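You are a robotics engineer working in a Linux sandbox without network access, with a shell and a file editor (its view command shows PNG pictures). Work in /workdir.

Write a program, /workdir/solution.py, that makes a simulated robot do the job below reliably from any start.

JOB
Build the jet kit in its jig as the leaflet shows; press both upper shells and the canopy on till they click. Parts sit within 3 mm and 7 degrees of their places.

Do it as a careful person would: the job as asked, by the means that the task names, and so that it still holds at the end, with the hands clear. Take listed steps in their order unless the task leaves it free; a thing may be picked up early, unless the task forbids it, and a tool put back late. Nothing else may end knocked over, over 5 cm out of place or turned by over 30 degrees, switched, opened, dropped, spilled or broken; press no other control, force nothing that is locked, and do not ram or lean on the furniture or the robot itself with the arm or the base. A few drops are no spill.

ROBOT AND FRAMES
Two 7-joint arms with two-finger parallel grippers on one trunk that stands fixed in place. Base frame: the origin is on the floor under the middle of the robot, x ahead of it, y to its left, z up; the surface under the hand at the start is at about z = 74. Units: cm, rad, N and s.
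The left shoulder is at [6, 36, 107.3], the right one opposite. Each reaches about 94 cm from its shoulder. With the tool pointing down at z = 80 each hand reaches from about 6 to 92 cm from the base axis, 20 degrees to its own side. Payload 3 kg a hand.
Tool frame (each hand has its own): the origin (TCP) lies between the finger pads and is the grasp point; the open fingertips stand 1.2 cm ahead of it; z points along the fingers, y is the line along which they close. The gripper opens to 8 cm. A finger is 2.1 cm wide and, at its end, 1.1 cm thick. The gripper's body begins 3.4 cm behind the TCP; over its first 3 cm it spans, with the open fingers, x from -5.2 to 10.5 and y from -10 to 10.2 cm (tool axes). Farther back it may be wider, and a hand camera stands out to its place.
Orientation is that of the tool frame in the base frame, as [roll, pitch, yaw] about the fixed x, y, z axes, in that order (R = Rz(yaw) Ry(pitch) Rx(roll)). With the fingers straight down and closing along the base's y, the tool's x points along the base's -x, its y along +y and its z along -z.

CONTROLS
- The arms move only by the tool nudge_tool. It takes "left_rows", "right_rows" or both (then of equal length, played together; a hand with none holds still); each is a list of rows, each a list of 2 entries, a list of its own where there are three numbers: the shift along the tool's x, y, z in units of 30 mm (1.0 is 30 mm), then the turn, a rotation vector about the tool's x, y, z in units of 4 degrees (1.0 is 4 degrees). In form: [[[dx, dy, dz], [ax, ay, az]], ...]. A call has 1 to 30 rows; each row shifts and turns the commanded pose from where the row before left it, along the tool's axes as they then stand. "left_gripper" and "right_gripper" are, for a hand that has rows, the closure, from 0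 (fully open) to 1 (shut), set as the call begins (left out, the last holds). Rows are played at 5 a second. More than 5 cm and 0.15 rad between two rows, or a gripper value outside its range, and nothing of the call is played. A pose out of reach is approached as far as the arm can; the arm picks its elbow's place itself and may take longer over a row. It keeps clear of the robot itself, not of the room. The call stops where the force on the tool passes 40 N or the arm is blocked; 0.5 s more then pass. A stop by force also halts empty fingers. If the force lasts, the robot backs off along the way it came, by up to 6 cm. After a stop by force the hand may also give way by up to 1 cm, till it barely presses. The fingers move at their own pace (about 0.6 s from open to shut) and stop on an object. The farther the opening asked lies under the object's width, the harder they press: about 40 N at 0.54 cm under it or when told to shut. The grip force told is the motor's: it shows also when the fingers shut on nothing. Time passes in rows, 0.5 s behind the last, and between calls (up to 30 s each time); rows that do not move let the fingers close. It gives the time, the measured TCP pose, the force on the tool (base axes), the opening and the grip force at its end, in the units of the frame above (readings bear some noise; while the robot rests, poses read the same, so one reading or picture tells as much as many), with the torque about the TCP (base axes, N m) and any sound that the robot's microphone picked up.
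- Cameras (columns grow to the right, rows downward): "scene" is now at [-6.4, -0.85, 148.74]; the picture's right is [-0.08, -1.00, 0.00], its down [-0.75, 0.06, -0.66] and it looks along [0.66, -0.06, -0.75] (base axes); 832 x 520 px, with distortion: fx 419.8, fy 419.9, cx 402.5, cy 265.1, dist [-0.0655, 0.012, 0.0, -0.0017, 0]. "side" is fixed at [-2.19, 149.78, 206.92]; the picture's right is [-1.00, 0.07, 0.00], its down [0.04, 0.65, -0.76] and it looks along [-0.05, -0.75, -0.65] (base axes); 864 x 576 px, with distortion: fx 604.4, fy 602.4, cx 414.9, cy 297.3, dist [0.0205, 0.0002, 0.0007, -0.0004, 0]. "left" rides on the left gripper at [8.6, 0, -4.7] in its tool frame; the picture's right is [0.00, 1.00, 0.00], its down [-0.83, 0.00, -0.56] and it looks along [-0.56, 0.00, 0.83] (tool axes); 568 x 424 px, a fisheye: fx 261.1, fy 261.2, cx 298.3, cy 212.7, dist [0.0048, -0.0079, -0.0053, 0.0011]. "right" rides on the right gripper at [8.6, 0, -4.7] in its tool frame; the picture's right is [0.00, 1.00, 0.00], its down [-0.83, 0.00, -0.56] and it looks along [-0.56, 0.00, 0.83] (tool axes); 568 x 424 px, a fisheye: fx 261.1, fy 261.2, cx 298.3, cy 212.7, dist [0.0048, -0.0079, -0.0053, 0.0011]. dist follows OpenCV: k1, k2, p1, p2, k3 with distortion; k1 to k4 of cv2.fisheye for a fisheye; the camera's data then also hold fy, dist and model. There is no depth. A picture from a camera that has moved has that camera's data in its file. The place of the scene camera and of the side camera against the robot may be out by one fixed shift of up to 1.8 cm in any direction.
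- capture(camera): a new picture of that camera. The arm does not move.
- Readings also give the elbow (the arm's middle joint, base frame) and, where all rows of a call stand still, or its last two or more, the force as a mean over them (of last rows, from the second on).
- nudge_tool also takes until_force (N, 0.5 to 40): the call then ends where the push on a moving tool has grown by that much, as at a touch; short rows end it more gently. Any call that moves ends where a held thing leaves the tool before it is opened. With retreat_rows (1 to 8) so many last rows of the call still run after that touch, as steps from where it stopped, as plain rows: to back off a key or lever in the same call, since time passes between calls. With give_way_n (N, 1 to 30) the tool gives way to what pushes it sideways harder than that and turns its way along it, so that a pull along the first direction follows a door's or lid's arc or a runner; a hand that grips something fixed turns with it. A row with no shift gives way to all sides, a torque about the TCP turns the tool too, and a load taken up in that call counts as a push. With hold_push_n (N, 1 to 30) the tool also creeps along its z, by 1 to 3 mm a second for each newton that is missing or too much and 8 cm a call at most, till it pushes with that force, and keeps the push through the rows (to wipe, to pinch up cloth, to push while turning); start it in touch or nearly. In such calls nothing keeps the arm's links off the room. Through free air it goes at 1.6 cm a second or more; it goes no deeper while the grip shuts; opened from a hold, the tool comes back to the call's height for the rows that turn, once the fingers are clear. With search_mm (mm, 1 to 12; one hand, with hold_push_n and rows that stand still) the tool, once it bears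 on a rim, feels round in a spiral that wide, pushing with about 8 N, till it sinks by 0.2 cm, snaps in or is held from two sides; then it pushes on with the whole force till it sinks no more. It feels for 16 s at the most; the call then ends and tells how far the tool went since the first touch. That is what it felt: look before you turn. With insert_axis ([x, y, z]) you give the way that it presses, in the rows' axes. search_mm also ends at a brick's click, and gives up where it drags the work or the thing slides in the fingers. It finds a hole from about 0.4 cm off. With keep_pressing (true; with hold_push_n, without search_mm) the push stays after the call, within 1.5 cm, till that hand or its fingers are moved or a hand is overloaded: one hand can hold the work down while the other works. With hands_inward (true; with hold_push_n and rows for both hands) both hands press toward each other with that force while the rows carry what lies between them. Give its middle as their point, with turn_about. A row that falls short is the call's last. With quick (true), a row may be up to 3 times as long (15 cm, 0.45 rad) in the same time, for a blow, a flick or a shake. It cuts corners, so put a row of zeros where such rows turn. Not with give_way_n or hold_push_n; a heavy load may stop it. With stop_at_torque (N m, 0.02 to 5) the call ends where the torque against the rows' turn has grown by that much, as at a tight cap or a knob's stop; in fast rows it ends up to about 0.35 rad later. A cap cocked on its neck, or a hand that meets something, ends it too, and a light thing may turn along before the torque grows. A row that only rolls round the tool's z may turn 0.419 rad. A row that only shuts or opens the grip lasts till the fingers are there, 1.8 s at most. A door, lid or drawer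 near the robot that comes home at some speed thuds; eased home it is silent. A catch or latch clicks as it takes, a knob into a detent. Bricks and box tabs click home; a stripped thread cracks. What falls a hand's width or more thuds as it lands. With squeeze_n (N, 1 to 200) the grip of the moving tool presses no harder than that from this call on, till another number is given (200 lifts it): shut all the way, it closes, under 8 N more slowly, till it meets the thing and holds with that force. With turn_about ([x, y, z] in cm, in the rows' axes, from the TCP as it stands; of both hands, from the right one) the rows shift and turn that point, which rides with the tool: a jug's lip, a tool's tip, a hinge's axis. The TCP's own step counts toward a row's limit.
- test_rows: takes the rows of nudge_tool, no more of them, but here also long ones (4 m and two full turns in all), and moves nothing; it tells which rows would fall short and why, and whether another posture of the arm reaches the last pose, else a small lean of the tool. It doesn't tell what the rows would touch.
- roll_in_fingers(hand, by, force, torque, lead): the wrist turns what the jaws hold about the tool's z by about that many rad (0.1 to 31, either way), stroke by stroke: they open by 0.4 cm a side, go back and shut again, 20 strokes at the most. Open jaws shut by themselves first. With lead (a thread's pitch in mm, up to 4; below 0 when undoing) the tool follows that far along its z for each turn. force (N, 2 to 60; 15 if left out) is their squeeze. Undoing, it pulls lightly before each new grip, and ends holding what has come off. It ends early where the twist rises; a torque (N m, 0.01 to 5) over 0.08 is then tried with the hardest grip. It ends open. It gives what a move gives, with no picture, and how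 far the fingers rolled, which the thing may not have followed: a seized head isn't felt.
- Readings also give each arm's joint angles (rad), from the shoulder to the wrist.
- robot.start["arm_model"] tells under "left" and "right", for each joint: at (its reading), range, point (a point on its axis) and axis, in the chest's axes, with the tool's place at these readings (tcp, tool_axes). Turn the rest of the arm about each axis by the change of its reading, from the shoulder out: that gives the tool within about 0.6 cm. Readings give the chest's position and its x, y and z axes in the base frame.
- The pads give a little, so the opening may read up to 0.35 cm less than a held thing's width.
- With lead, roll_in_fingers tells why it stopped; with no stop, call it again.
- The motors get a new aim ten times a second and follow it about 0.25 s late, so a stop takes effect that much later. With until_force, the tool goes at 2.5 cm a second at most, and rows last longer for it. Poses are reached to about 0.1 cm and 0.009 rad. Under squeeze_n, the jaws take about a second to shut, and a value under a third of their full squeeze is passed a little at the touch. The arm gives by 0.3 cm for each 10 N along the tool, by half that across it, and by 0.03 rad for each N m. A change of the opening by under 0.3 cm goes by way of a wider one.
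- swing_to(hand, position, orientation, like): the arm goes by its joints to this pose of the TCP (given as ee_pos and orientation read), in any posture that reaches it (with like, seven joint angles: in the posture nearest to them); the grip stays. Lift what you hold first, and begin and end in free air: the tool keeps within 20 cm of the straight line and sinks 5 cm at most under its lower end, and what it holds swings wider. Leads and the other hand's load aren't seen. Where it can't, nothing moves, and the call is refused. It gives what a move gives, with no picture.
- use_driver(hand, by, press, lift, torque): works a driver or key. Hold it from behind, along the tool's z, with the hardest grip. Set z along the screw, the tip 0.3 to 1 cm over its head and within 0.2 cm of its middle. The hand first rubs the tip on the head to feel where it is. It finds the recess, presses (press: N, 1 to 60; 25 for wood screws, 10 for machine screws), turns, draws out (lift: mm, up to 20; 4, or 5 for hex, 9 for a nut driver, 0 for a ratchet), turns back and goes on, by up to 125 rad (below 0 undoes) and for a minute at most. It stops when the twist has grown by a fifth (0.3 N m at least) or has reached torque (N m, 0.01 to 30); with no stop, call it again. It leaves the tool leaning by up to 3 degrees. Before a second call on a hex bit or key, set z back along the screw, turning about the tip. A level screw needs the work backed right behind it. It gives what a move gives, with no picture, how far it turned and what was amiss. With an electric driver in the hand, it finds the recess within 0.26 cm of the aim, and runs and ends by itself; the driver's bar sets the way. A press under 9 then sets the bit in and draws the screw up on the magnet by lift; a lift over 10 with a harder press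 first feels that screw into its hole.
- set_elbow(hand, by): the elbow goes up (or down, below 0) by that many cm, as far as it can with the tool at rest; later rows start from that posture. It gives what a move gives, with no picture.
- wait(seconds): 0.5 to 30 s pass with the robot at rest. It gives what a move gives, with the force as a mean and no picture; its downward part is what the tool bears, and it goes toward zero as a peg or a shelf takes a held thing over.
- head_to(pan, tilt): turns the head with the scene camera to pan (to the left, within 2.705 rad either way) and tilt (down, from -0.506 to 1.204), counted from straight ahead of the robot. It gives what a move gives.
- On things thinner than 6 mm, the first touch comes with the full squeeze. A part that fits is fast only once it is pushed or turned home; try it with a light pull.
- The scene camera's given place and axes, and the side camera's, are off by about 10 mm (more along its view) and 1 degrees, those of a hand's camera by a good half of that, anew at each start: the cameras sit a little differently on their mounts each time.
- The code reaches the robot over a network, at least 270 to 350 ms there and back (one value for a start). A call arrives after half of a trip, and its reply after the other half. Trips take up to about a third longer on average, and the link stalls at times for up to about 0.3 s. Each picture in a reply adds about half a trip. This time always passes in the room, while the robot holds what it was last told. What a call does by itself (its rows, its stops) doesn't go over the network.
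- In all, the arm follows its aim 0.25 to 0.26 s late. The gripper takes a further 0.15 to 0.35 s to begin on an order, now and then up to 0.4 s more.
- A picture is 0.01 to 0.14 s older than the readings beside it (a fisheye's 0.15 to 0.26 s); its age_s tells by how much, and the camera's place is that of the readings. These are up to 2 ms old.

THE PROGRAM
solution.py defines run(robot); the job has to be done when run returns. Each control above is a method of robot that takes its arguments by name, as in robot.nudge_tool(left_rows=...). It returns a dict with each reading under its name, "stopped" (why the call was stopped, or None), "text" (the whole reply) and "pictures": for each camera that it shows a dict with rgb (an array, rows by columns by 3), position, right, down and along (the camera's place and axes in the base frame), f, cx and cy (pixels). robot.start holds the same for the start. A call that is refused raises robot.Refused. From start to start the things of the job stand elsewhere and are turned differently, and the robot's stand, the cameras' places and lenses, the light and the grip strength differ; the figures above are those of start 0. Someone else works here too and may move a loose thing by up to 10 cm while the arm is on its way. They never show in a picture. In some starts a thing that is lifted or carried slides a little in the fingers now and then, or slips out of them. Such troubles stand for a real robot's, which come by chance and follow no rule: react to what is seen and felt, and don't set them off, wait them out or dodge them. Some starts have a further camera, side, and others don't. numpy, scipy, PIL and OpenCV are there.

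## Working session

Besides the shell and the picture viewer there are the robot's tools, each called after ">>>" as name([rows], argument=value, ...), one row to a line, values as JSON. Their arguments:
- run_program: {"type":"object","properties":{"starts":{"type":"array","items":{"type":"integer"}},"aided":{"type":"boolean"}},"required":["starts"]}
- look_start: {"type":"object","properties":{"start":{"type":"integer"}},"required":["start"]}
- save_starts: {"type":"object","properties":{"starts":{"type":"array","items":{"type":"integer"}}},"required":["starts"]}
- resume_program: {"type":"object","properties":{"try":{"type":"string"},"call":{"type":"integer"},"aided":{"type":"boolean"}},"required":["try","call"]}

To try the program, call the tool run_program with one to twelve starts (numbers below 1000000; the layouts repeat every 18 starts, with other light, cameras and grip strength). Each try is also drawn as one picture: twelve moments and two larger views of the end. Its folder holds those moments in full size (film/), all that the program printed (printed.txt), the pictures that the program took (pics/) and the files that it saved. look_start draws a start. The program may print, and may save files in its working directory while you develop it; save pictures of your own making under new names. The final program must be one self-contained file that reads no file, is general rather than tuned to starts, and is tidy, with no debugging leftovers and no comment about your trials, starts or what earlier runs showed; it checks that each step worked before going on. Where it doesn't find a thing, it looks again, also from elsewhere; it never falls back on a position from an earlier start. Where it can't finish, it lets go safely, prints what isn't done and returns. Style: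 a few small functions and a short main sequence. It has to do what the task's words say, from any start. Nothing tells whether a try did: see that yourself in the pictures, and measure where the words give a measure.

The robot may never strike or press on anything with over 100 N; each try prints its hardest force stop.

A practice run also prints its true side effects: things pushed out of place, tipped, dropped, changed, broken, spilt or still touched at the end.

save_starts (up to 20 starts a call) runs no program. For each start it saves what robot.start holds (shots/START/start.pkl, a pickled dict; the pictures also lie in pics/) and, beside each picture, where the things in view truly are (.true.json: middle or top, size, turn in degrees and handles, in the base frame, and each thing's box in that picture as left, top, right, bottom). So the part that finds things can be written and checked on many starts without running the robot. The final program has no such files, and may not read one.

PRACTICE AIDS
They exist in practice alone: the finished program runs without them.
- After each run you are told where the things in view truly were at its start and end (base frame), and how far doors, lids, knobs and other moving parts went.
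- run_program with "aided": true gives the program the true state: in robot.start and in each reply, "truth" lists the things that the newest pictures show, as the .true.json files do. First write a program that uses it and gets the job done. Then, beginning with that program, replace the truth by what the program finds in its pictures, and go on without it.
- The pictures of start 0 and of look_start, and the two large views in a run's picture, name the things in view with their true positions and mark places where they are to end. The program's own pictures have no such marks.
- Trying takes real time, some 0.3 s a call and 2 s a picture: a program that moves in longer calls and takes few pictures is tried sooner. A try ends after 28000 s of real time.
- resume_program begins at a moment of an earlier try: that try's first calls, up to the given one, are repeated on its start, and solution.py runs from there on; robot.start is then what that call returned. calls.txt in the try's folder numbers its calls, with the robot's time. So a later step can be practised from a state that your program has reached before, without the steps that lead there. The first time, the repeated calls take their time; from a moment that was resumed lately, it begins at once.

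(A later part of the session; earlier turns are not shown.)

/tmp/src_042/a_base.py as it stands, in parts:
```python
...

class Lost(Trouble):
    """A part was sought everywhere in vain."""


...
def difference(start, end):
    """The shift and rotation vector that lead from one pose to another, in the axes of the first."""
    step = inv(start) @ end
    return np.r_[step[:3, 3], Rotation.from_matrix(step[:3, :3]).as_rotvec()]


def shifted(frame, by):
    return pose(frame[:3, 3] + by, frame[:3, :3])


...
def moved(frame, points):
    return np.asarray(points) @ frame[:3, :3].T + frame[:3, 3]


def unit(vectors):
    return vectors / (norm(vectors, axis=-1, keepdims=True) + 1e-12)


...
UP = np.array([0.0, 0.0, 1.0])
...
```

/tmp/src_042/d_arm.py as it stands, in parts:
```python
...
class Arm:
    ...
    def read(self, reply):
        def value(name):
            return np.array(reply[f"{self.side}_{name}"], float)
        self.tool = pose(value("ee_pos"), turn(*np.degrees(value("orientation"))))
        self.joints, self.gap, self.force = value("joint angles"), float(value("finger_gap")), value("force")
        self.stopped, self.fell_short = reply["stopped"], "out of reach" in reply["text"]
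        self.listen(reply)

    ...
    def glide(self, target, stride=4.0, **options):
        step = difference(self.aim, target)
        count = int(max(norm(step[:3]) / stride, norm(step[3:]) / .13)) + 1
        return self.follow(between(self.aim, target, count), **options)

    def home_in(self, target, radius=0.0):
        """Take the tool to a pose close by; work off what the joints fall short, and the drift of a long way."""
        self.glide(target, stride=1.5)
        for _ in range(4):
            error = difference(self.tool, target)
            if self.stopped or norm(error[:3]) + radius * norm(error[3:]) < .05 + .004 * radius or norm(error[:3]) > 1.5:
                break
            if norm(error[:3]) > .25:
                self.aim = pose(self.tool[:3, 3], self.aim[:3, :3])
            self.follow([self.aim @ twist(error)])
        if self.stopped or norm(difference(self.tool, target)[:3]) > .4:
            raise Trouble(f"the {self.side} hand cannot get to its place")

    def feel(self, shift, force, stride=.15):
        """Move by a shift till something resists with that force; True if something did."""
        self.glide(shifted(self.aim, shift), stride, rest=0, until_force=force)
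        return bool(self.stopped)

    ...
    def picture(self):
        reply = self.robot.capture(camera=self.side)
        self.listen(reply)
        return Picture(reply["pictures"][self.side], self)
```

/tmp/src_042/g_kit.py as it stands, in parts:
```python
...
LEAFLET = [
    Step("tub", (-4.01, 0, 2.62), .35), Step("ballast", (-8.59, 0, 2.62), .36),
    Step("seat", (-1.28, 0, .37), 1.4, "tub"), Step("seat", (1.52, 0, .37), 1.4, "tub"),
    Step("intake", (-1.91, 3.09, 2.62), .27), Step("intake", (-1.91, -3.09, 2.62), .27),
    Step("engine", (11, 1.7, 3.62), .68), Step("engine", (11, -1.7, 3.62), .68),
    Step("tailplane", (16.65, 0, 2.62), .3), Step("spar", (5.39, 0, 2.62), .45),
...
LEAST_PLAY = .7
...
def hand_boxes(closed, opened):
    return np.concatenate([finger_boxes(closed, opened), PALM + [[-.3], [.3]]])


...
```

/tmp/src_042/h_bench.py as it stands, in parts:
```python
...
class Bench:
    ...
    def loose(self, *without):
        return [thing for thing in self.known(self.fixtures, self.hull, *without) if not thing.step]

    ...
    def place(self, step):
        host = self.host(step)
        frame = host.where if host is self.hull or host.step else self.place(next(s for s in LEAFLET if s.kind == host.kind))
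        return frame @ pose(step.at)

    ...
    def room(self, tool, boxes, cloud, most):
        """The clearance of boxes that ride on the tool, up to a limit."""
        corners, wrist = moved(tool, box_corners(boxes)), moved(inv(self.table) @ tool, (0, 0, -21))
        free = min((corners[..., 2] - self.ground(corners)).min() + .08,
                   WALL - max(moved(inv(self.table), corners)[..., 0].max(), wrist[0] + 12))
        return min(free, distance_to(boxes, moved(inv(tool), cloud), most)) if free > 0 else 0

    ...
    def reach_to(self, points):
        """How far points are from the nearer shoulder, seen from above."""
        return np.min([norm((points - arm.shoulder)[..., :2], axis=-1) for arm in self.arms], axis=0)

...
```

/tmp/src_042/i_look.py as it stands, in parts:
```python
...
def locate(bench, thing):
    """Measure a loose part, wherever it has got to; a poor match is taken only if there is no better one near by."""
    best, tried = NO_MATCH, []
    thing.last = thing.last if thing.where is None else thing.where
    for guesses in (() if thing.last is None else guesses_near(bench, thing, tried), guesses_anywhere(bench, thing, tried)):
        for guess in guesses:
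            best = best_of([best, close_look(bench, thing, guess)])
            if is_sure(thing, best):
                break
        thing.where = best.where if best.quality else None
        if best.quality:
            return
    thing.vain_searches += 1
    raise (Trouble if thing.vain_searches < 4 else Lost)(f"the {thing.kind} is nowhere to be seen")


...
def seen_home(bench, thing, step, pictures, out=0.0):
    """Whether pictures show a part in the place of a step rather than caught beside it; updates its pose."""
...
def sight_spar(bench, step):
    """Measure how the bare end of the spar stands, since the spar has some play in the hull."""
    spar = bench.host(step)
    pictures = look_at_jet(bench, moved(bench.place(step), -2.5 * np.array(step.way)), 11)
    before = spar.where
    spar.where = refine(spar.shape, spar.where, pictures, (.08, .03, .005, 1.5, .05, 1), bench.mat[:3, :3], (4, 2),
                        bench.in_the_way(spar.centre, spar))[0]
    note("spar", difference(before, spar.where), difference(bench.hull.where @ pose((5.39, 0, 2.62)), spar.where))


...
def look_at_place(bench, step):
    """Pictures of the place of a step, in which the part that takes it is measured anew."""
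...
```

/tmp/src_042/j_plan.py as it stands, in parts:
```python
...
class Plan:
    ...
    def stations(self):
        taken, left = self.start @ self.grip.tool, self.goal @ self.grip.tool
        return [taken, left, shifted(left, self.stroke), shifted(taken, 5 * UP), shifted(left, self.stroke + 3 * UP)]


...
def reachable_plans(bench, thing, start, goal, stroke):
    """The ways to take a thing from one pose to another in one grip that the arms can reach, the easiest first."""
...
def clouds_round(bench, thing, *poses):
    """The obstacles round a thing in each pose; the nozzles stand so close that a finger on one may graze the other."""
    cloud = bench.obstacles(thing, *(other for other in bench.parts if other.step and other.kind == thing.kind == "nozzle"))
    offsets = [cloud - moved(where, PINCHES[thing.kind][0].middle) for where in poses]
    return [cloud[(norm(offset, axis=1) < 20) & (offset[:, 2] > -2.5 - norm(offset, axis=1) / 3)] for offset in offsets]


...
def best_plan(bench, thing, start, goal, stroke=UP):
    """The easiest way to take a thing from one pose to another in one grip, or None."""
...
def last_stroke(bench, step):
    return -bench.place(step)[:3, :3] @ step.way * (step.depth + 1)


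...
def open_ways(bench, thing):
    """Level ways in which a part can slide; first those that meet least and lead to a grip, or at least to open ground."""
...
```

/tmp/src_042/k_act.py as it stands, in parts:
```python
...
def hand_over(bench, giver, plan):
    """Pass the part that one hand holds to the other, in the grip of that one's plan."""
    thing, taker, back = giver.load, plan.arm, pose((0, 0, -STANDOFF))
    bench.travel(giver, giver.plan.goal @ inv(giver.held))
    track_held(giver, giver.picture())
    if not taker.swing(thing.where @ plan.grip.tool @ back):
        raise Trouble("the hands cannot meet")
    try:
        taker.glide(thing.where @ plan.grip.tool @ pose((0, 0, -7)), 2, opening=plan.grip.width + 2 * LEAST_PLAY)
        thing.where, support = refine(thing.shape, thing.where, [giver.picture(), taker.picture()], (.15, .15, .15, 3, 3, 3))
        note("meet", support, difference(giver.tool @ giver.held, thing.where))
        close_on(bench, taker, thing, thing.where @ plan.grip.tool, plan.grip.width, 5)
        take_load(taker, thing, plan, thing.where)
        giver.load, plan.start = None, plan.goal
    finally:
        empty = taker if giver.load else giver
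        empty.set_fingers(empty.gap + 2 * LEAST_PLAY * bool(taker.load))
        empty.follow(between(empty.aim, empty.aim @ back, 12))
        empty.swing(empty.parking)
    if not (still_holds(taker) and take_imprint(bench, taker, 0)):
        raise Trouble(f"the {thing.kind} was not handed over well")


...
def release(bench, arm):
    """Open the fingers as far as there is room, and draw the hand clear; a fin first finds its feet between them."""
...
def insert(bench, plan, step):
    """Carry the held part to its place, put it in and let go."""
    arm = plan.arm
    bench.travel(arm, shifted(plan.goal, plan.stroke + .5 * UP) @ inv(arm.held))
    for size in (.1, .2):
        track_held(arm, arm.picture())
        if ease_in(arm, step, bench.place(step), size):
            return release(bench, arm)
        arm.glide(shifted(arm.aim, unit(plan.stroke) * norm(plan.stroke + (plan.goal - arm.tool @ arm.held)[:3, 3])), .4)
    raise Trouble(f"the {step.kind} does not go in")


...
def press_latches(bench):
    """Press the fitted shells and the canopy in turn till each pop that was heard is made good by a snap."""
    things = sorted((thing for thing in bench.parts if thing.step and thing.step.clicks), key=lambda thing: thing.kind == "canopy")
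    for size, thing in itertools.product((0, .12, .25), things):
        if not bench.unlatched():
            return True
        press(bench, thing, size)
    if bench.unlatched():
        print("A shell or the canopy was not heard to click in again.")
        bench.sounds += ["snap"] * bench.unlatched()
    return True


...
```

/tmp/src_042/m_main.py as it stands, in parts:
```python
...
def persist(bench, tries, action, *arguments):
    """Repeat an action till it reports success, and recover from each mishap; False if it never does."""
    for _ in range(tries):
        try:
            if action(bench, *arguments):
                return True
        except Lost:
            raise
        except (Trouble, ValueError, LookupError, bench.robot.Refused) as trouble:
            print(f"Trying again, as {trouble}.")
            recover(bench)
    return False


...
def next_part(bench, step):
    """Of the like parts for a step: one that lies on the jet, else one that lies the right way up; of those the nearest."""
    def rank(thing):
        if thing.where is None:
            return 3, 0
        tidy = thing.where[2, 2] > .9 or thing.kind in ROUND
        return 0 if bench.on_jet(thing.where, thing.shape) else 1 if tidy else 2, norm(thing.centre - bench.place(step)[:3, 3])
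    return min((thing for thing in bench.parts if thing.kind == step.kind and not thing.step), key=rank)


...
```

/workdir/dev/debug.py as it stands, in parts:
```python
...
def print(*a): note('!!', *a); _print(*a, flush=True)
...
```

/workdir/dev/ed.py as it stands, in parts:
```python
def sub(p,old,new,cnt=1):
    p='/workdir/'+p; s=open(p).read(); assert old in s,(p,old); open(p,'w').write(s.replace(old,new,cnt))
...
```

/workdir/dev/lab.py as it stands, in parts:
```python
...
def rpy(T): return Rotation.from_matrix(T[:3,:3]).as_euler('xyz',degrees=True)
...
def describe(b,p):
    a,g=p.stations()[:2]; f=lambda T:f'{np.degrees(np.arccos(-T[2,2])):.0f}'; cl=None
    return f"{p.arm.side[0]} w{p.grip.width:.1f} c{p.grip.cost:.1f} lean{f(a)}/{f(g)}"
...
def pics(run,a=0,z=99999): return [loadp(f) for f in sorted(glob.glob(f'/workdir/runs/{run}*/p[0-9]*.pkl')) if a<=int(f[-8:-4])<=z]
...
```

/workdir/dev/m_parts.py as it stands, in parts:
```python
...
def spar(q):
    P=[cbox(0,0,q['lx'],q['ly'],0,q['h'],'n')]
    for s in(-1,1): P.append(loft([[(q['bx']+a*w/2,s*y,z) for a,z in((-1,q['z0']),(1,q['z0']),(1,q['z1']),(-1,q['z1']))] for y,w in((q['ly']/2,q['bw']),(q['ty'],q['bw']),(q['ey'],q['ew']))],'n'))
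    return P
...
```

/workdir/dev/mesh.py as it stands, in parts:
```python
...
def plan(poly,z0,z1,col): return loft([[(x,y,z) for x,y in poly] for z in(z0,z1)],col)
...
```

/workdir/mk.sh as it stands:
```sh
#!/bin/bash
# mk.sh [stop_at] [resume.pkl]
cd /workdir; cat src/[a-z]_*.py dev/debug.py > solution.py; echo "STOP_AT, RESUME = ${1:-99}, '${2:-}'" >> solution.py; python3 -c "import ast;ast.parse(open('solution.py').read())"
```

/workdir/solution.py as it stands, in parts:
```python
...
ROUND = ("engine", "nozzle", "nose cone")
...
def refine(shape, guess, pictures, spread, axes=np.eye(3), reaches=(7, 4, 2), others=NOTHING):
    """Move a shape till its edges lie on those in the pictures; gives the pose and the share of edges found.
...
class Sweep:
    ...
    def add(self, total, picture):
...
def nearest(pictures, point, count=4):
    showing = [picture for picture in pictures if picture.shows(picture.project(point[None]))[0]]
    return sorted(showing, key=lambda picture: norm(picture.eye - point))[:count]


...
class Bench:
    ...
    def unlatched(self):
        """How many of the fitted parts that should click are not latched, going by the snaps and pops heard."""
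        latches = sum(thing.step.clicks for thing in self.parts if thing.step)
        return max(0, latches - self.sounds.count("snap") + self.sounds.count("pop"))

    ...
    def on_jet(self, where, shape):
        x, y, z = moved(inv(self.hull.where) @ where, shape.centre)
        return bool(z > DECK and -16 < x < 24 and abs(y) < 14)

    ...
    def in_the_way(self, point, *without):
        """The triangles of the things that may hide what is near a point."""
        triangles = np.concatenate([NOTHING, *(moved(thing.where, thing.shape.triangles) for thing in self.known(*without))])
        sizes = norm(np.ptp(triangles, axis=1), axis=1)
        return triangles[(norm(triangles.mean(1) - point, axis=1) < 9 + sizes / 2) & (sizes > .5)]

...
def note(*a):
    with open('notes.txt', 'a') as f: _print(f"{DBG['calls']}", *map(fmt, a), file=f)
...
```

```bash
cd /workdir && ls runs | tail -10; ./lg 042_start155 | grep -n -i -E "shove|rear shell|!!" | head -60
```

```text
041_start3
041_start6
042_start150
042_start151
042_start152
042_start153
042_start154
042_start155
042_start156
042_start157
3:63 gap rear shell -0.37 (-0.1 0.7 0.9) [0.07 -0.01 -0.06|0.2 -0.3 0.0]
4:64 held rear shell 1.00 0.29 0.92 [-0.05 -0.05 0.22|0.6 1.4 0.3]
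16:113 !! The hull has ridden up on the jig.
33:189 --- 11 rear shell
34:203 wide rear shell 0 q0.57
36:222 gap rear shell -0.28 (-0.3 0.2 0.7) [-0.00 -0.05 -0.03|-0.2 0.3 0.4]
37:223 held rear shell 1.00 0.59 0.94 [-0.01 -0.02 -0.06|0.3 -0.6 0.5]
39:229 DROP rear shell 3/34 (-2.4 13.0 14.8) 0.04
40:229 !! Trying again, as I let go.
41:241 review rear shell q0.05 0.46
42:253 shove rear shell True (-0.5 0.9 0.0) (-3.9 13.2 4.7)
43:263 shoved True (-2.6 4.2 -0.9) (2.5 -1.8 3.1)
44:272 review rear shell q0.07 1.07
45:286 wide rear shell 0 q0.54
48:298 shove rear shell True (-0.8 0.6 0.0) (-5.0 13.8 4.8)
49:303 shoved True (-3.8 3.2 -0.9) (1.5 -2.1 3.8)
50:312 review rear shell q0.05 0.63
51:326 wide rear shell 0 q0.56
54:338 shove rear shell True (-0.8 0.6 0.0) (-5.5 13.1 4.7)
55:344 shoved True (-4.0 3.2 -1.1) (0.6 -0.5 0.5)
56:353 review rear shell q0.05 0.76
57:367 wide rear shell 0 q0.53
60:379 shove rear shell True (-0.8 0.6 0.0) (-6.8 14.5 4.7)
61:387 shoved True (-3.8 3.2 -0.8) (2.1 -2.8 3.4)
62:396 review rear shell q0.05 0.67
63:410 wide rear shell 0 q0.55
66:422 shove rear shell True (-0.8 0.6 0.0) (-6.1 13.9 4.8)
67:430 shoved True (-4.0 3.1 -0.9) (0.8 -1.6 3.2)
68:439 review rear shell q0.05 0.71
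69:453 wide rear shell 0 q0.55
72:465 shove rear shell True (-0.8 0.6 0.0) (-6.6 13.1 4.8)
73:473 shoved True (-3.8 3.1 -1.1) (-0.2 -0.3 0.7)
74:482 review rear shell q0.05 0.48
75:496 wide rear shell 0 q0.54
78:508 shove rear shell True (-0.9 -0.3 0.0) (-7.9 14.5 4.7)
79:514 shoved True (-4.5 -1.6 -0.8) (-0.3 0.8 2.2)
80:523 review rear shell q0.06 1.12
81:537 wide rear shell 0 q0.54
84:549 shove rear shell True (-0.8 0.6 0.0) (-8.2 12.6 4.6)
85:557 shoved True (-3.9 3.1 -1.0) (0.3 -0.3 0.0)
86:566 review rear shell q0.05 0.44
87:580 wide rear shell 0 q0.54
90:592 shove rear shell True (-0.8 -0.6 0.0) (-8.7 15.0 4.6)
91:600 shoved True (-3.8 -3.1 -0.7) (-0.3 0.3 -0.3)
92:609 review rear shell q0.06 1.34
93:623 wide rear shell 0 q0.53
95:635 shove rear shell True (-0.8 0.6 0.0) (-5.6 12.2 4.8)
96:642 shoved True (-4.0 3.1 -1.4) (0.8 0.3 0.1)
97:651 review rear shell q0.05 0.65
98:665 wide rear shell 0 q0.53
101:677 shove rear shell True (-0.8 -0.6 0.0) (-7.4 13.9 4.8)
102:685 shoved True (-3.7 -3.2 -0.9) (1.6 0.5 3.4)
103:694 review rear shell q0.05 0.93
104:708 wide rear shell 0 q0.52
107:720 shove rear shell True (-0.8 -0.6 0.0) (-7.8 11.6 4.1)
108:728 shoved True (-3.8 -3.3 -0.9) (0.9 0.4 0.3)
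109:737 review rear shell q0.07 0.93
110:751 wide rear shell 0 q0.53
112:763 shove rear shell True (-0.8 0.6 0.0) (-4.7 12.7 4.8)
113:771 shoved True (-3.8 3.4 -1.2) (0.0 -0.2 -0.3)
```

```bash
cd /workdir && sed -n 255,272p src/i_look.py; cat src/g_kit.py
```

```text
def look_at_jet(bench, point, height):
    """Pictures of a point on the jet from several sides; the mat and the hull are measured anew in them."""
    for last in (False, False, True):
        pictures = bench.views_of(point, height)
        follow_mat(bench, pictures)
        body = next((thing for thing in bench.parts if thing.kind == "rear shell" and thing.step), bench.hull)
        seen = refine(body.shape, body.where, pictures, (.2, .15, .1, .7, .5, 1), bench.mat[:3, :3], others=bench.in_the_way(point, body))
        hull = seen[0] @ inv(body.where) @ bench.hull.where
        if last or (hull - bench.mat)[2, 3] < .35:
            break
        note("riding", difference(bench.mat, hull), seen[1])
        reseat_hull(bench, hull)
    measure_fitted(bench, bench.hull, pictures, .1)
    return pictures


def sight_spar(bench, step):


# ---------------------------------------------------------------- the kit

@dataclass(frozen=True)
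class Step:
    """A part's place in the frame of the part that takes it, how far it goes in, and which way."""
    kind: str
    at: tuple
    depth: float
    host: str = "hull"
    way: tuple = (0, 0, -1)
    clicks: bool = False


LEAFLET = [
    Step("tub", (-4.01, 0, 2.62), .35), Step("ballast", (-8.59, 0, 2.62), .36),
    Step("seat", (-1.28, 0, .37), 1.4, "tub"), Step("seat", (1.52, 0, .37), 1.4, "tub"),
    Step("intake", (-1.91, 3.09, 2.62), .27), Step("intake", (-1.91, -3.09, 2.62), .27),
    Step("engine", (11, 1.7, 3.62), .68), Step("engine", (11, -1.7, 3.62), .68),
    Step("tailplane", (16.65, 0, 2.62), .3), Step("spar", (5.39, 0, 2.62), .45),
    Step("front shell", (-4.88, 0, 2.6), 2.4, clicks=True), Step("rear shell", (.42, 0, 2.6), 2.6, clicks=True),
    Step("fin", (15.27, 2.62, 2.75), .86, "rear shell"), Step("fin", (15.27, -2.62, 2.75), .86, "rear shell"),
    Step("canopy", (.87, 0, 2.36), 1.1, "front shell", clicks=True),
    Step("nozzle", (19, 1.7, 3.87), 1.5, way=(-1, 0, 0)), Step("nozzle", (19, -1.7, 3.87), 1.5, way=(-1, 0, 0)),
    Step("nose cone", (-10.41, 0, 3.4), 1.6, way=(1, 0, 0)),
    Step("starboard wing", (-.24, 4.3, .96), 3.9, "spar", (0, -1, 0)),
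    Step("port wing", (-.24, -4.3, .96), 3.9, "spar", (0, 1, 0))]
INSIDE, OUTSIDE = LEAFLET[:10], LEAFLET[10:]

# Where the rests on the mat hold a part, if it lies in one.
CRADLES = {"engine": [(11.17, -11, 1), (20.97, -11, 1)], "nozzle": [(27.84, -12.47, 1.1), (33.64, -12.47, 1.1)],
           "fin": [(41.35, -8.15, 0), (41.35, -12.95, 0)], "nose cone": [(-15.5, -13.03, 1.72)],
           "starboard wing": [(39.75, .5, 1.74)], "port wing": [(29.78, 13, 1.74)]}


@dataclass(frozen=True)
class Pinch:
    """Two opposite faces of a part: their middle, their turn from facing y, and their length and height.

    The fingers go at least least_bite past the faces' top, and keep some spare room from the rest of the part.
    Only what lies within the span of the middle comes between them.
    """
    middle: tuple
    facing: tuple
    size: tuple
    cost: float = 0
    least_bite: float = .45
    spare: float = .25
    span: float = 12

    def axes(self, lean):
        return turn(*self.facing) @ turn(y=lean) @ FINGERS_DOWN


SIDES, ENDS, FLATS = (0, 0, 0), (0, 0, 90), (90, 0, 0)
PINCHES = {
    "tub": [Pinch((0, 0, .8), SIDES, (5, 1.5)), Pinch((0, 0, .9), ENDS, (2.5, 1.3), 1.5)],
    "ballast": [Pinch((0, 0, .75), SIDES, (1.5, 1.5)), Pinch((0, 0, .75), ENDS, (1.7, 1.5))],
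    "seat": [Pinch((.38, 0, 1.9), SIDES, (.6, 1.25), least_bite=.7), Pinch((0, 0, .65), SIDES, (1.3, 1.3), .5),
             Pinch((.34, 0, 2.15), ENDS, (.9, 1.4), 1, .7), Pinch((0, 0, .65), ENDS, (1.3, 1.3), .5)],
    "intake": [Pinch((0, 0, 1.2), SIDES, (3.4, 2.1)), Pinch((0, 0, 2), ENDS, (1.45, .65), 1.5, .8),
               Pinch((0, 0, 1.14), FLATS, (3.4, 1.45), .5)],
    "engine": [Pinch((0, 0, 0), ENDS, (1.1, 1.1), least_bite=.7), Pinch((.6, 0, 0), SIDES, (3, .6), 1.5, .6)],
    "tailplane": [Pinch((0, 0, 1.4), ENDS, (2.3, .85)), Pinch((0, 0, 1.4), SIDES, (2.3, .85), .2),
                  *(Pinch((0, y, .7), ENDS, (1.6, .3), 4, .6) for y in (-3, 3))],
    "spar": [Pinch((0, 0, 1.5), ENDS, (2.8, 1.7)), Pinch((0, 0, 1.8), SIDES, (2.8, 1.1), .2)],
    "front shell": [Pinch((-1, 0, 1.25), SIDES, (4.5, 1.9), least_bite=.8)],
    "rear shell": [Pinch((5.8, 0, 3.4), SIDES, (2.1, 1), least_bite=1, spare=.06),
                   *(Pinch((8.7, y, .75), SIDES, (4, 1.5), 1, 1.1, .15, .8) for y in (-3.79, 3.79))],
    "fin": [Pinch((1, 0, 3.4), SIDES, (2.2, 2.2), least_bite=1), Pinch((0, 0, -.4), ENDS, (.7, .9), 1, .26, .1)],
    "canopy": [Pinch((.3, 0, .7), SIDES, (3, 1.1), least_bite=.7), Pinch((0, 0, .35), ENDS, (2.4, .7), 1)],
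    "nozzle": [Pinch((1.2, 0, 0), SIDES, (.1, .1), least_bite=.42), Pinch((1.3, 0, 0), ENDS, (1.1, 1.1), least_bite=1)],
    "nose cone": [Pinch((-1, 0, 0), (roll, 0, 0), (1.8, .6), least_bite=.85) for roll in (0, -15, 15)],
    **{kind: [Pinch((1.7, side * 4.2, 0), (roll, 0, 90 - side * sweep), (3, .6), cost, bite)
              for sweep, roll, cost, bite in ((19, 0, 0, .75), (12, 0, .3, .75), (19, 0, 3, .55), (19, -3, 3, .65), (19, 3, 3, .65))]
       for kind, side in (("starboard wing", 1), ("port wing", -1))}}
PRESS_POINTS = {"front shell": (-3.8, 0, 2.49), "rear shell": (6.8, 0, 3.85), "canopy": (.3, 0, 1.82)}
THIN = ("fin", "starboard wing", "port wing")
SQUEEZE = 35
FINGERTIP, PAD_HALF_WIDTH, PAD_BACK = 1.25, 1.05, -.6
LEAST_PLAY = .7
SPAR_SOCKET, SPAR_SOCKET_WIDTH = (5.39, 0, DECK + .1 + FINGERTIP), 3.23
HULL_NOSE, HULL_NOSE_WIDTH = (-9.6, 0, 3.9), 3.55


def hand_boxes(closed, opened):
    return np.concatenate([finger_boxes(closed, opened), PALM + [[-.3], [.3]]])


def distance_to(boxes, points, most):
    """How near any of the points comes to any of the boxes, up to a limit."""
    points = points[((points > boxes[:, 0].min(0) - most) & (points < boxes[:, 1].max(0) + most)).all(1)]
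    outside = np.maximum(np.maximum(boxes[:, :1] - points, points - boxes[:, 1:]), 0)
    return np.sqrt(dot(outside, outside).min(initial=most ** 2))


@dataclass(frozen=True, eq=False)
class Grip:
    """A pose of the tool in a part's frame."""
    tool: np.ndarray
    width: float
    cost: float


def pad_places(pinch, axes):
    """Places of the TCP (along the tool's axes) at which the pads cover enough of a pinch's faces, with their costs."""
    face = lattice(np.linspace(-.5, .5, 11), [0], np.linspace(-.5, .5, 9)).reshape(-1, 3) * (pinch.size[0], 0, pinch.size[1])
    face, middle = (face @ turn(*pinch.facing).T + pinch.middle) @ axes, np.array(pinch.middle) @ axes
    reach = min(np.ptp(face[:, 0]) / 2 // .5 * .5, 1.5)
    for bite, aside in itertools.product(pinch.least_bite + np.array([0, .25, .55, .95]), np.arange(-reach, reach + .1, .5)):
        tcp = np.array([middle[0] + aside, middle[1], face[:, 2].min() + bite - FINGERTIP])
        covered = face[under_pads(face - tcp)]
        share = len(covered) / len(face) * np.prod(pinch.size) / min(2, np.prod(pinch.size))
        if share > .3:
            yield tcp, pinch.cost + .6 / min(share, 1.2) + .5 * norm(covered.mean(0) - middle)


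def under_pads(points, margin=0.0):
    return (np.abs(points[:, 0]) < PAD_HALF_WIDTH + margin) & (points[:, 2] > PAD_BACK) & (points[:, 2] < FINGERTIP + margin)


@cache
def grips(kind, pinch, lean):
    """The ways to take a pinch with a leaning tool in which only the pads touch the part; a list for each camera side."""
    points, axes = np.vstack([SHAPES[kind].skin, SHAPES[kind].edges]), pinch.axes(lean)
    points = points[norm(points - pinch.middle, axis=1) < 12]
    across = (points - pinch.middle) @ turn(*pinch.facing)
    widest = np.ptp(across[(np.abs(across[:, ::2]) < np.array(pinch.size) / 2 + .1).all(1), 1]) + .2
    found = {0: [], 180: []}
    for tcp, cost in sorted(pad_places(pinch, axes), key=lambda entry: entry[1]):
        local = points @ axes - tcp
        touched = local[under_pads(local, .1) & (np.abs(local[:, 1]) < pinch.span), 1]
        if len(touched) < 4:
            continue
        width, off = np.ptp(touched), (0, (touched.min() + touched.max()) / 2, 0)
        boxes = hand_boxes(width + LEAST_PLAY, width + LEAST_PLAY)
        for flip in found if width < min(widest, FULL_OPENING - LEAST_PLAY) else ():
            if distance_to(boxes, (local - off) @ turn(z=flip), .3) > pinch.spare:
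                found[flip].append(Grip(pose(axes @ (tcp + off), axes @ turn(z=flip)), width, cost))
    return [family for family in found.values() if family]
```

```bash
cd /workdir && cat > /tmp/t1.py <<'E'
exec(open('/workdir/dev/lab.py').read())
P=pics('042_start155',244,256)
b=P[-1].bench
for a in b.arms: print(a.side,len(a.mishaps))
t=next(t for t in b.parts if t.kind=='rear shell')
w=inv(b.mat)@t.where
print(w[:3,3],rpy(w), moved(inv(b.mat),t.centre), b.mat[:3,3], b.reach_to(t.centre))
step=LEAFLET[11]
t0=time.time()
pl=reachable_plans(b,t,t.where,b.place(step),last_stroke(b,step)); print(len(pl),time.time()-t0)
cl=clouds_round(b,t,t.where,b.place(step))
for p in pl[:400:20]:
    taken=p.stations()[0]
    print(describe(b,p), b.room(taken,hand_boxes(p.grip.width,p.grip.width+LEAST_PLAY),cl[0],.6))
pl=reachable_plans(b,t,t.where,t.where,UP); print(len(pl))
print(best_plan(b,t,t.where,t.where))
t0=time.time();print(open_ways(b,t),time.time()-t0)
print([(o.kind,moved(inv(b.mat),o.centre)) for o in b.loose(t)])
E
OMP_NUM_THREADS=1 python3 /tmp/t1.py
```

```text
left 1
right 0
[ 4.75 13.87 -0.46] [   7.82   -0.73 -179.76] [-4.03 14.1   1.73] [65.45  0.05 75.  ] 80.17788659774266
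2 4.482943534851074
r w2.3 c1.6 lean55/54 0.0
9
None
[array([-0.5 ,  0.87,  0.  ]), array([-0.77,  0.64,  0.  ]), array([-0.94,  0.34,  0.  ]), array([-0.17,  0.98,  0.  ]), array([-1.,  0.,  0.]), array([-0.77, -0.64,  0.  ]), array([-0.5 , -0.87,  0.  ]), array([-0.94, -0.34,  0.  ]), array([0.17, 0.98, 0.  ])] 2.4281318187713623
[('tub', array([-27.8 , -18.27,   0.44])), ('ballast', array([-15.47,  -1.09,   0.75])), ('seat', array([  6.63, -19.45,   0.53])), ('seat', array([23.15,  6.2 ,  1.45])), ('intake', array([-21.51,  13.99,   1.19])), ('intake', array([-39.4 ,  -1.6 ,   0.19])), ('engine', array([ 11.18, -11.  ,   1.  ])), ('engine', array([ 20.98, -11.  ,   1.  ])), ('front shell', array([ -7.79, -16.09,   1.3 ])), ('fin', array([42.26, -8.15,  2.56])), ('fin', array([ 42.26, -12.95,   2.56])), ('canopy', array([-32.92,  -9.55,   0.78])), ('nozzle', array([ 29.08, -12.47,   1.1 ])), ('nozzle', array([ 34.88, -12.47,   1.1 ])), ('nose cone', array([-17.17, -13.03,   1.72])), ('starboard wing', array([41.63,  5.33,  1.74])), ('port wing', array([31.66,  8.17,  1.74]))]
```

```bash
cd /workdir && ./lg 042_start152 | grep -n -B32 -A6 -m1 "pop" | cut -c1-190
```

```text
185-703 held starboard wing 1.00 0.34 0.87 [0.07 -0.08 0.17|-1.5 0.4 0.5]
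186-707 DROP starboard wing 2/17 (29.7 14.1 8.5) 0.00
187-707 !! Trying again, as I let go.
188-721 review starboard wing q0.00 0.39
189-735 wide starboard wing 0 q0.85
190-741   located TRUE[-0.03 -0.   -0.08] dyaw-0 tilt5/5
191-741 review port wing q0.83 0.17
192-741 review fin q0.37 0.26
193-747 spar [-0.00 -0.04 -0.00|0.0 0.0 0.0] [-0.04 0.06 -0.02|0.1 0.1 0.2]
194-753   located TRUE[-0.02 -0.02 -0.09] dyaw-0 tilt5/5
195-753 plan right w5.9 tcp[1.87 4.92 0.97] lean19/18 c4.3 from[38.7  2.   1.9]
196-766 gap starboard wing -0.33 (-0.9 -0.5 -0.4) [0.08 0.02 -0.05|0.1 -0.2 0.2]
197-767   inhand TRUE[-0.3  -0.28 -0.12] dyaw3 tilt4/5
198-767 held starboard wing 1.00 0.35 0.88 [0.04 -0.09 0.13|-1.2 0.6 0.6]
199-770   inhand TRUE[-0.3  -0.27 -0.12] dyaw3 tilt1/0
200-770 track starboard wing 78 q0.70 q0.00 
201-776 touch starboard wing [0.04 4.00 -0.13|0.4 0.1 0.3] (1.1 0.1 0.1)
202-777 settle [0.02 3.98 -0.12|0.5 0.0 0.1] (4.3 0.4 1.1)
203-778 touch starboard wing [-0.00 3.92 -0.07|0.4 -0.0 0.3] (0.5 -0.1 -0.1)
204-779 rub [-0.03 3.19 -0.07|0.5 0.0 0.1] (4.2 0.4 0.3)
205-780 touch starboard wing [-0.04 3.15 0.04|0.6 0.0 -0.0] (1.4 -0.4 -0.2)
206-781 settle [-0.04 3.10 -0.01|0.7 -0.0 -0.0] (2.6 0.4 0.2)
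207-782 touch starboard wing [0.02 3.07 0.07|0.6 0.0 -0.1] (2.4 -0.1 -1.0)
208-783 touch starboard wing [-0.04 3.05 0.06|0.6 0.0 -0.3] (1.2 -0.4 -0.3)
209-784 settle [-0.09 2.97 0.09|0.4 0.1 -0.2] (3.6 1.2 -0.4)
210-785 touch starboard wing [-0.01 2.91 0.14|0.4 0.1 -0.2] (1.7 -0.3 -0.5)
211-786 touch starboard wing [-0.01 2.87 0.09|0.3 0.1 -0.2] (0.3 -0.5 -0.2)
212-787 settle [-0.07 2.64 0.06|0.4 0.1 -0.2] (2.0 -1.2 0.0)
213-788 touch starboard wing [-0.09 2.05 0.04|0.5 0.2 -0.6] (0.0 -0.3 -0.3)
214-789 touch starboard wing [-0.11 1.99 0.04|0.4 0.2 -0.3] (0.4 0.1 0.5)
215-790 settle [-0.14 1.84 0.02|0.5 0.1 -0.4] (1.8 -0.5 0.3)
216-791 touch starboard wing [-0.12 1.76 0.01|0.5 0.1 -0.4] (1.7 0.9 0.3)
217:792 HEARD ['heard: pop']
218-792 STOP nudge_tool stopped in row 8 (right hand): the held thing left the tool; the commanded pose is now the measured one 
219-793   inhand TRUE[ 0.3  -1.6  -0.99] dyaw0 tilt6/1
220-793 track starboard wing 78 q0.06 q0.21 [-0.63 -0.87 0.66|-4.4 2.0 -4.6]
221-793 !! Trying again, as the starboard wing has shifted in the fingers.
222-808 review starboard wing q0.21 0.80
223-808 review intake q0.43 0.75
```

```bash
cd /workdir && ./lg 042_start157 | grep -B16 -A6 -m1 "pop" | cut -c1-190; echo; ./lg 042_start151 | grep -B10 -A4 -m1 "pop" | cut -c1-190; grep -l pop runs/0[34]*/notes.txt
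```

```text
797 wide starboard wing 0 q0.10
797 wide starboard wing 6 q0.79
803   located TRUE[ 0.04  0.1  -0.03] dyaw0 tilt12/12
803 review port wing q0.11 0.81
817 wide port wing 0 q0.24
823 wide port wing 0 q0.21
829 wide port wing 6 q0.86
835   located TRUE[-0.09  0.   -0.02] dyaw1 tilt13/13
841 spar [-0.01 -0.01 0.00|0.1 0.0 -0.0] [-0.03 -0.03 -0.07|0.5 -0.1 -0.1]
847   located TRUE[ 0.02  0.05 -0.02] dyaw0 tilt12/12
847 plan right w5.7 tcp[2.31 5.48 0.95] lean12/7 c5.7 from[36.5  5.7  2.3]
861 gap starboard wing -0.18 (-0.1 0.2 -0.5) [0.02 -0.07 0.27|0.0 0.0 0.0]
862   inhand TRUE[ 0.07  0.02 -0.09] dyaw0 tilt11/12
862 held starboard wing 1.00 0.59 0.75 [0.02 -0.07 -0.01|0.4 -0.8 0.1]
865   inhand TRUE[-0.05 -0.   -0.06] dyaw0 tilt1/0
865 track starboard wing 141 q0.71 q0.00 
872 HEARD ['heard: pop']
872 touch starboard wing [0.00 -0.04 0.20|-0.2 0.2 -0.1] (-0.6 -0.5 0.4)
880 sits starboard wing q0.75 q0.75 [-0.01 -0.04 -0.06|-3.2 -0.1 -0.4]
880 => OK starboard wing TRUE[ 0.05 -0.02 -0.48] dyaw0 tilt3/0 cpu691 real2427
880 --- 19 port wing
885 HEARD ['heard: snap']
885 pressed rear shell [-0.05 -0.04 0.94|-0.3 0.1 -0.1] ['snap', 'pop', 'snap']

528 shoved False (-1.7 2.8 0.0) (-0.3 -0.5 2.3)
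537 review starboard wing q0.22 0.56
543   located TRUE[ 0.07  0.03 -0.06] dyaw0 tilt3/3
543 review port wing q0.89 1.51
549 spar [0.00 -0.00 0.00|0.0 0.0 0.0] [-0.05 -0.00 -0.01|0.2 -0.5 -0.2]
555   located TRUE[ 0.09  0.04 -0.09] dyaw0 tilt3/3
555 plan right w5.9 tcp[2.09 5.01 1.05] lean4/6 c2.6 from[20.6  7.4  0.7]
567 gap starboard wing -0.13 (0.7 0.1 0.3) [0.03 0.09 0.13|-0.1 -0.1 -0.3]
568   inhand TRUE[ 0.07  0.03 -0.06] dyaw-0 tilt4/3
568 held starboard wing 0.78 0.45 0.83 [-0.04 0.02 -0.03|0.5 0.4 -0.3]
570 HEARD ['heard: pop']
572   inhand TRUE[ 0.06  0.01 -0.05] dyaw-0 tilt4/3
572 held starboard wing 1.00 0.71 0.85 [-0.07 0.00 0.01|0.4 0.9 -0.5]
574   inhand TRUE[ 0.08  0.08 -0.04] dyaw-0 tilt1/0
574 track starboard wing 147 q0.76 q0.00 
runs/032_start54/notes.txt
runs/033_start76/notes.txt
runs/034_start73/notes.txt
runs/034_start85/notes.txt
runs/034_start86/notes.txt
runs/035_start91/notes.txt
runs/035_start95/notes.txt
runs/036_start119/notes.txt
runs/039_start127/notes.txt
runs/039_start135/notes.txt
runs/039_start139/notes.txt
runs/039_start140/notes.txt
runs/040_start142/notes.txt
runs/042_start151/notes.txt
runs/042_start152/notes.txt
runs/042_start157/notes.txt
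```

```bash
cd /workdir && cat > /tmp/e1.py <<'E'
exec(open('/workdir/dev/ed.py').read())
sub('src/d_arm.py','''            if self.stopped or norm(error[:3]) + radius * norm(error[3:]) < .05 + .004 * radius or norm(error[:3]) > 1.5:
                break
''','''            arrived = norm(error[:3]) + radius * norm(error[3:]) < .05 + .004 * radius
            if arrived or self.stopped or norm(self.force) > 6 or norm(error[:3]) > 1.5:
                break
''')
sub('src/k_act.py','''    """Carry the held part to its place, put it in and let go."""''','''    """Carry the held part to its place, put it in and let go; one that is stuck halfway is let go too, for a new grip."""''')
sub('src/k_act.py','''        arm.glide(shifted(arm.aim, unit(plan.stroke) * norm(plan.stroke + (plan.goal - arm.tool @ arm.held)[:3, 3])), .4)
''','''        if arm.feel(unit(plan.stroke) * norm(plan.stroke + (plan.goal - arm.tool @ arm.held)[:3, 3]), 5, .2):
            note("stuck", arm.force)
            release(bench, arm)
            break
''')
sub('src/m_main.py','''    """Of the like parts for a step: one that lies on the jet, else one that lies the right way up; of those the nearest."""''',
'''    """Of the like parts for a step: one that has fallen on or by its place, else one the right way up; of those the nearest."""''')
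sub('src/m_main.py','''        tidy = thing.where[2, 2] > .9 or thing.kind in ROUND
        return 0 if bench.on_jet(thing.where, thing.shape) else 1 if tidy else 2, norm(thing.centre - bench.place(step)[:3, 3])
''','''        tidy, distance = thing.where[2, 2] > .9 or thing.kind in ROUND, norm(thing.centre - bench.place(step)[:3, 3])
        return 0 if bench.on_jet(thing.where, thing.shape) or distance < 14 and not tidy else 1 if tidy else 2, distance
''')
sub('src/a_base.py','''class Lost(Trouble):
    """A part was sought everywhere in vain."""''','''class DeadEnd(Trouble):
    """Trying again will not help."""''')
sub('src/m_main.py','except Lost:','except DeadEnd:')
sub('src/i_look.py','else Lost)','else DeadEnd)')
sub('src/k_act.py','''    if bench.unlatched():
        print("A shell or the canopy was not heard to click in again.")
        bench.sounds += ["snap"] * bench.unlatched()
    return True
''','''    for thing in things if bench.unlatched() else ():
        if not seen_home(bench, thing, thing.step, look_at_place(bench, thing.step)):
            thing.step = None
            raise DeadEnd(f"the {thing.kind} has come off and does not click in again")
    if bench.unlatched():
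        print("The shells and the canopy look home, but one was not heard to click in again.")
        bench.sounds += ["snap"] * bench.unlatched()
    return True
''')
sub('src/i_look.py','''    before = spar.where
''','')
sub('src/i_look.py','''note("spar", difference(before, spar.where), difference(''','''note("spar", difference(''')
sub('src/k_act.py','''thing.where, support = refine(thing.shape, thing.where, [giver.picture(), taker.picture()], (.15, .15, .15, 3, 3, 3))''','''thing.where = refine(thing.shape, thing.where, [giver.picture(), taker.picture()], (.15, .15, .15, 3, 3, 3))[0]''')
sub('src/k_act.py','''note("meet", support, ''','''note("meet", ''')
sub('src/i_look.py','''        seen = refine(body.shape, body.where, pictures, (.2, .15, .1, .7, .5, 1), bench.mat[:3, :3], others=bench.in_the_way(point, body))
        hull = seen[0] @ inv(body.where) @ bench.hull.where''','''        seen = refine(body.shape, body.where, pictures, (.2, .15, .1, .7, .5, 1), bench.mat[:3, :3],
                      others=bench.in_the_way(point, body))[0]
        hull = seen @ inv(body.where) @ bench.hull.where''')
sub('src/i_look.py','''difference(bench.mat, hull), seen[1])''','''difference(bench.mat, hull))''')
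E
python3 /tmp/e1.py; grep -n "Lost" src/*.py dev/*.py
cat > final.sh <<'E'
#!/bin/bash
cd /workdir; cat src/[a-z]_*.py | grep -v -E '^\s*note\(' > solution.py
python3 - <<'P'
import ast,builtins,re
src=open('/workdir/solution.py').read(); tree=ast.parse(src)
print('lines',src.count('\n'),'longest',max(map(len,src.splitlines())), 'note' , len(re.findall(r'\bnote\(',src)))
loads={n.id for n in ast.walk(tree) if isinstance(n,ast.Name) and isinstance(n.ctx,ast.Load)}|{n.attr for n in ast.walk(tree) if isinstance(n,ast.Attribute) and isinstance(n.ctx,ast.Load)}
defs=set()
for n in ast.walk(tree):
    if isinstance(n,(ast.FunctionDef,ast.ClassDef)):
        defs.add(n.name)
        if n.name not in loads and n.name not in('run',) and not n.name.startswith('__'): print('unused def',n.name)
    if isinstance(n,ast.Name) and isinstance(n.ctx,ast.Store): defs.add(n.id)
    if isinstance(n,ast.arg): defs.add(n.arg)
    if isinstance(n,ast.alias): defs.add((n.asname or n.name)); (n.asname or n.name) in loads or print('unused import',n.name)
    if isinstance(n,ast.ExceptHandler) and n.name: defs.add(n.name)
for n in ast.walk(tree):
    if isinstance(n,ast.Name) and isinstance(n.ctx,ast.Load) and n.id not in defs and not hasattr(builtins,n.id): print('undefined',n.id,n.lineno)
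    if isinstance(n,ast.Attribute) and isinstance(n.ctx,ast.Store) and n.attr not in loads: print('unused attr',n.attr,n.lineno)
    if isinstance(n,ast.FunctionDef):
        L={m.id for m in ast.walk(n) if isinstance(m,ast.Name) and isinstance(m.ctx,ast.Load)}
        for m in ast.walk(n):
            name=m.id if isinstance(m,ast.Name) and isinstance(m.ctx,ast.Store) else m.arg if isinstance(m,ast.arg) else None
            if name and name not in L and name not in('_','self'): print('unused local',n.name,name)
for n in tree.body:
    if isinstance(n,ast.Assign):
        for m in ast.walk(n):
            if isinstance(m,ast.Name) and isinstance(m.ctx,ast.Store) and m.id not in loads and m.id!='_': print('unused global',m.id)
P
E
chmod +x final.sh; ./final.sh; OMP_NUM_THREADS=1 python3 -c "import solution"
```

```text
lines 2475 longest 138 note 0
```

```bash
cd /workdir && rm -rf /tmp/src_043 && cp -r src /tmp/src_043 && ./mk.sh && tail -2 solution.py && df -h /workdir | tail -1 && free -m
```

```text
    finally: note('end', f"rss{__import__('resource').getrusage(0).ru_maxrss//1024} pics{DBG['pics']} cpu{time.process_time():.0f} real{time.time()-DBG['t']:.0f}")
STOP_AT, RESUME = 99, ''
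/dev/vda        252G   25G   57G  31% /
               total        used        free      shared  buff/cache   available
Mem:            3991         427        3098          13         745        3564
Swap:              0           0           0
```

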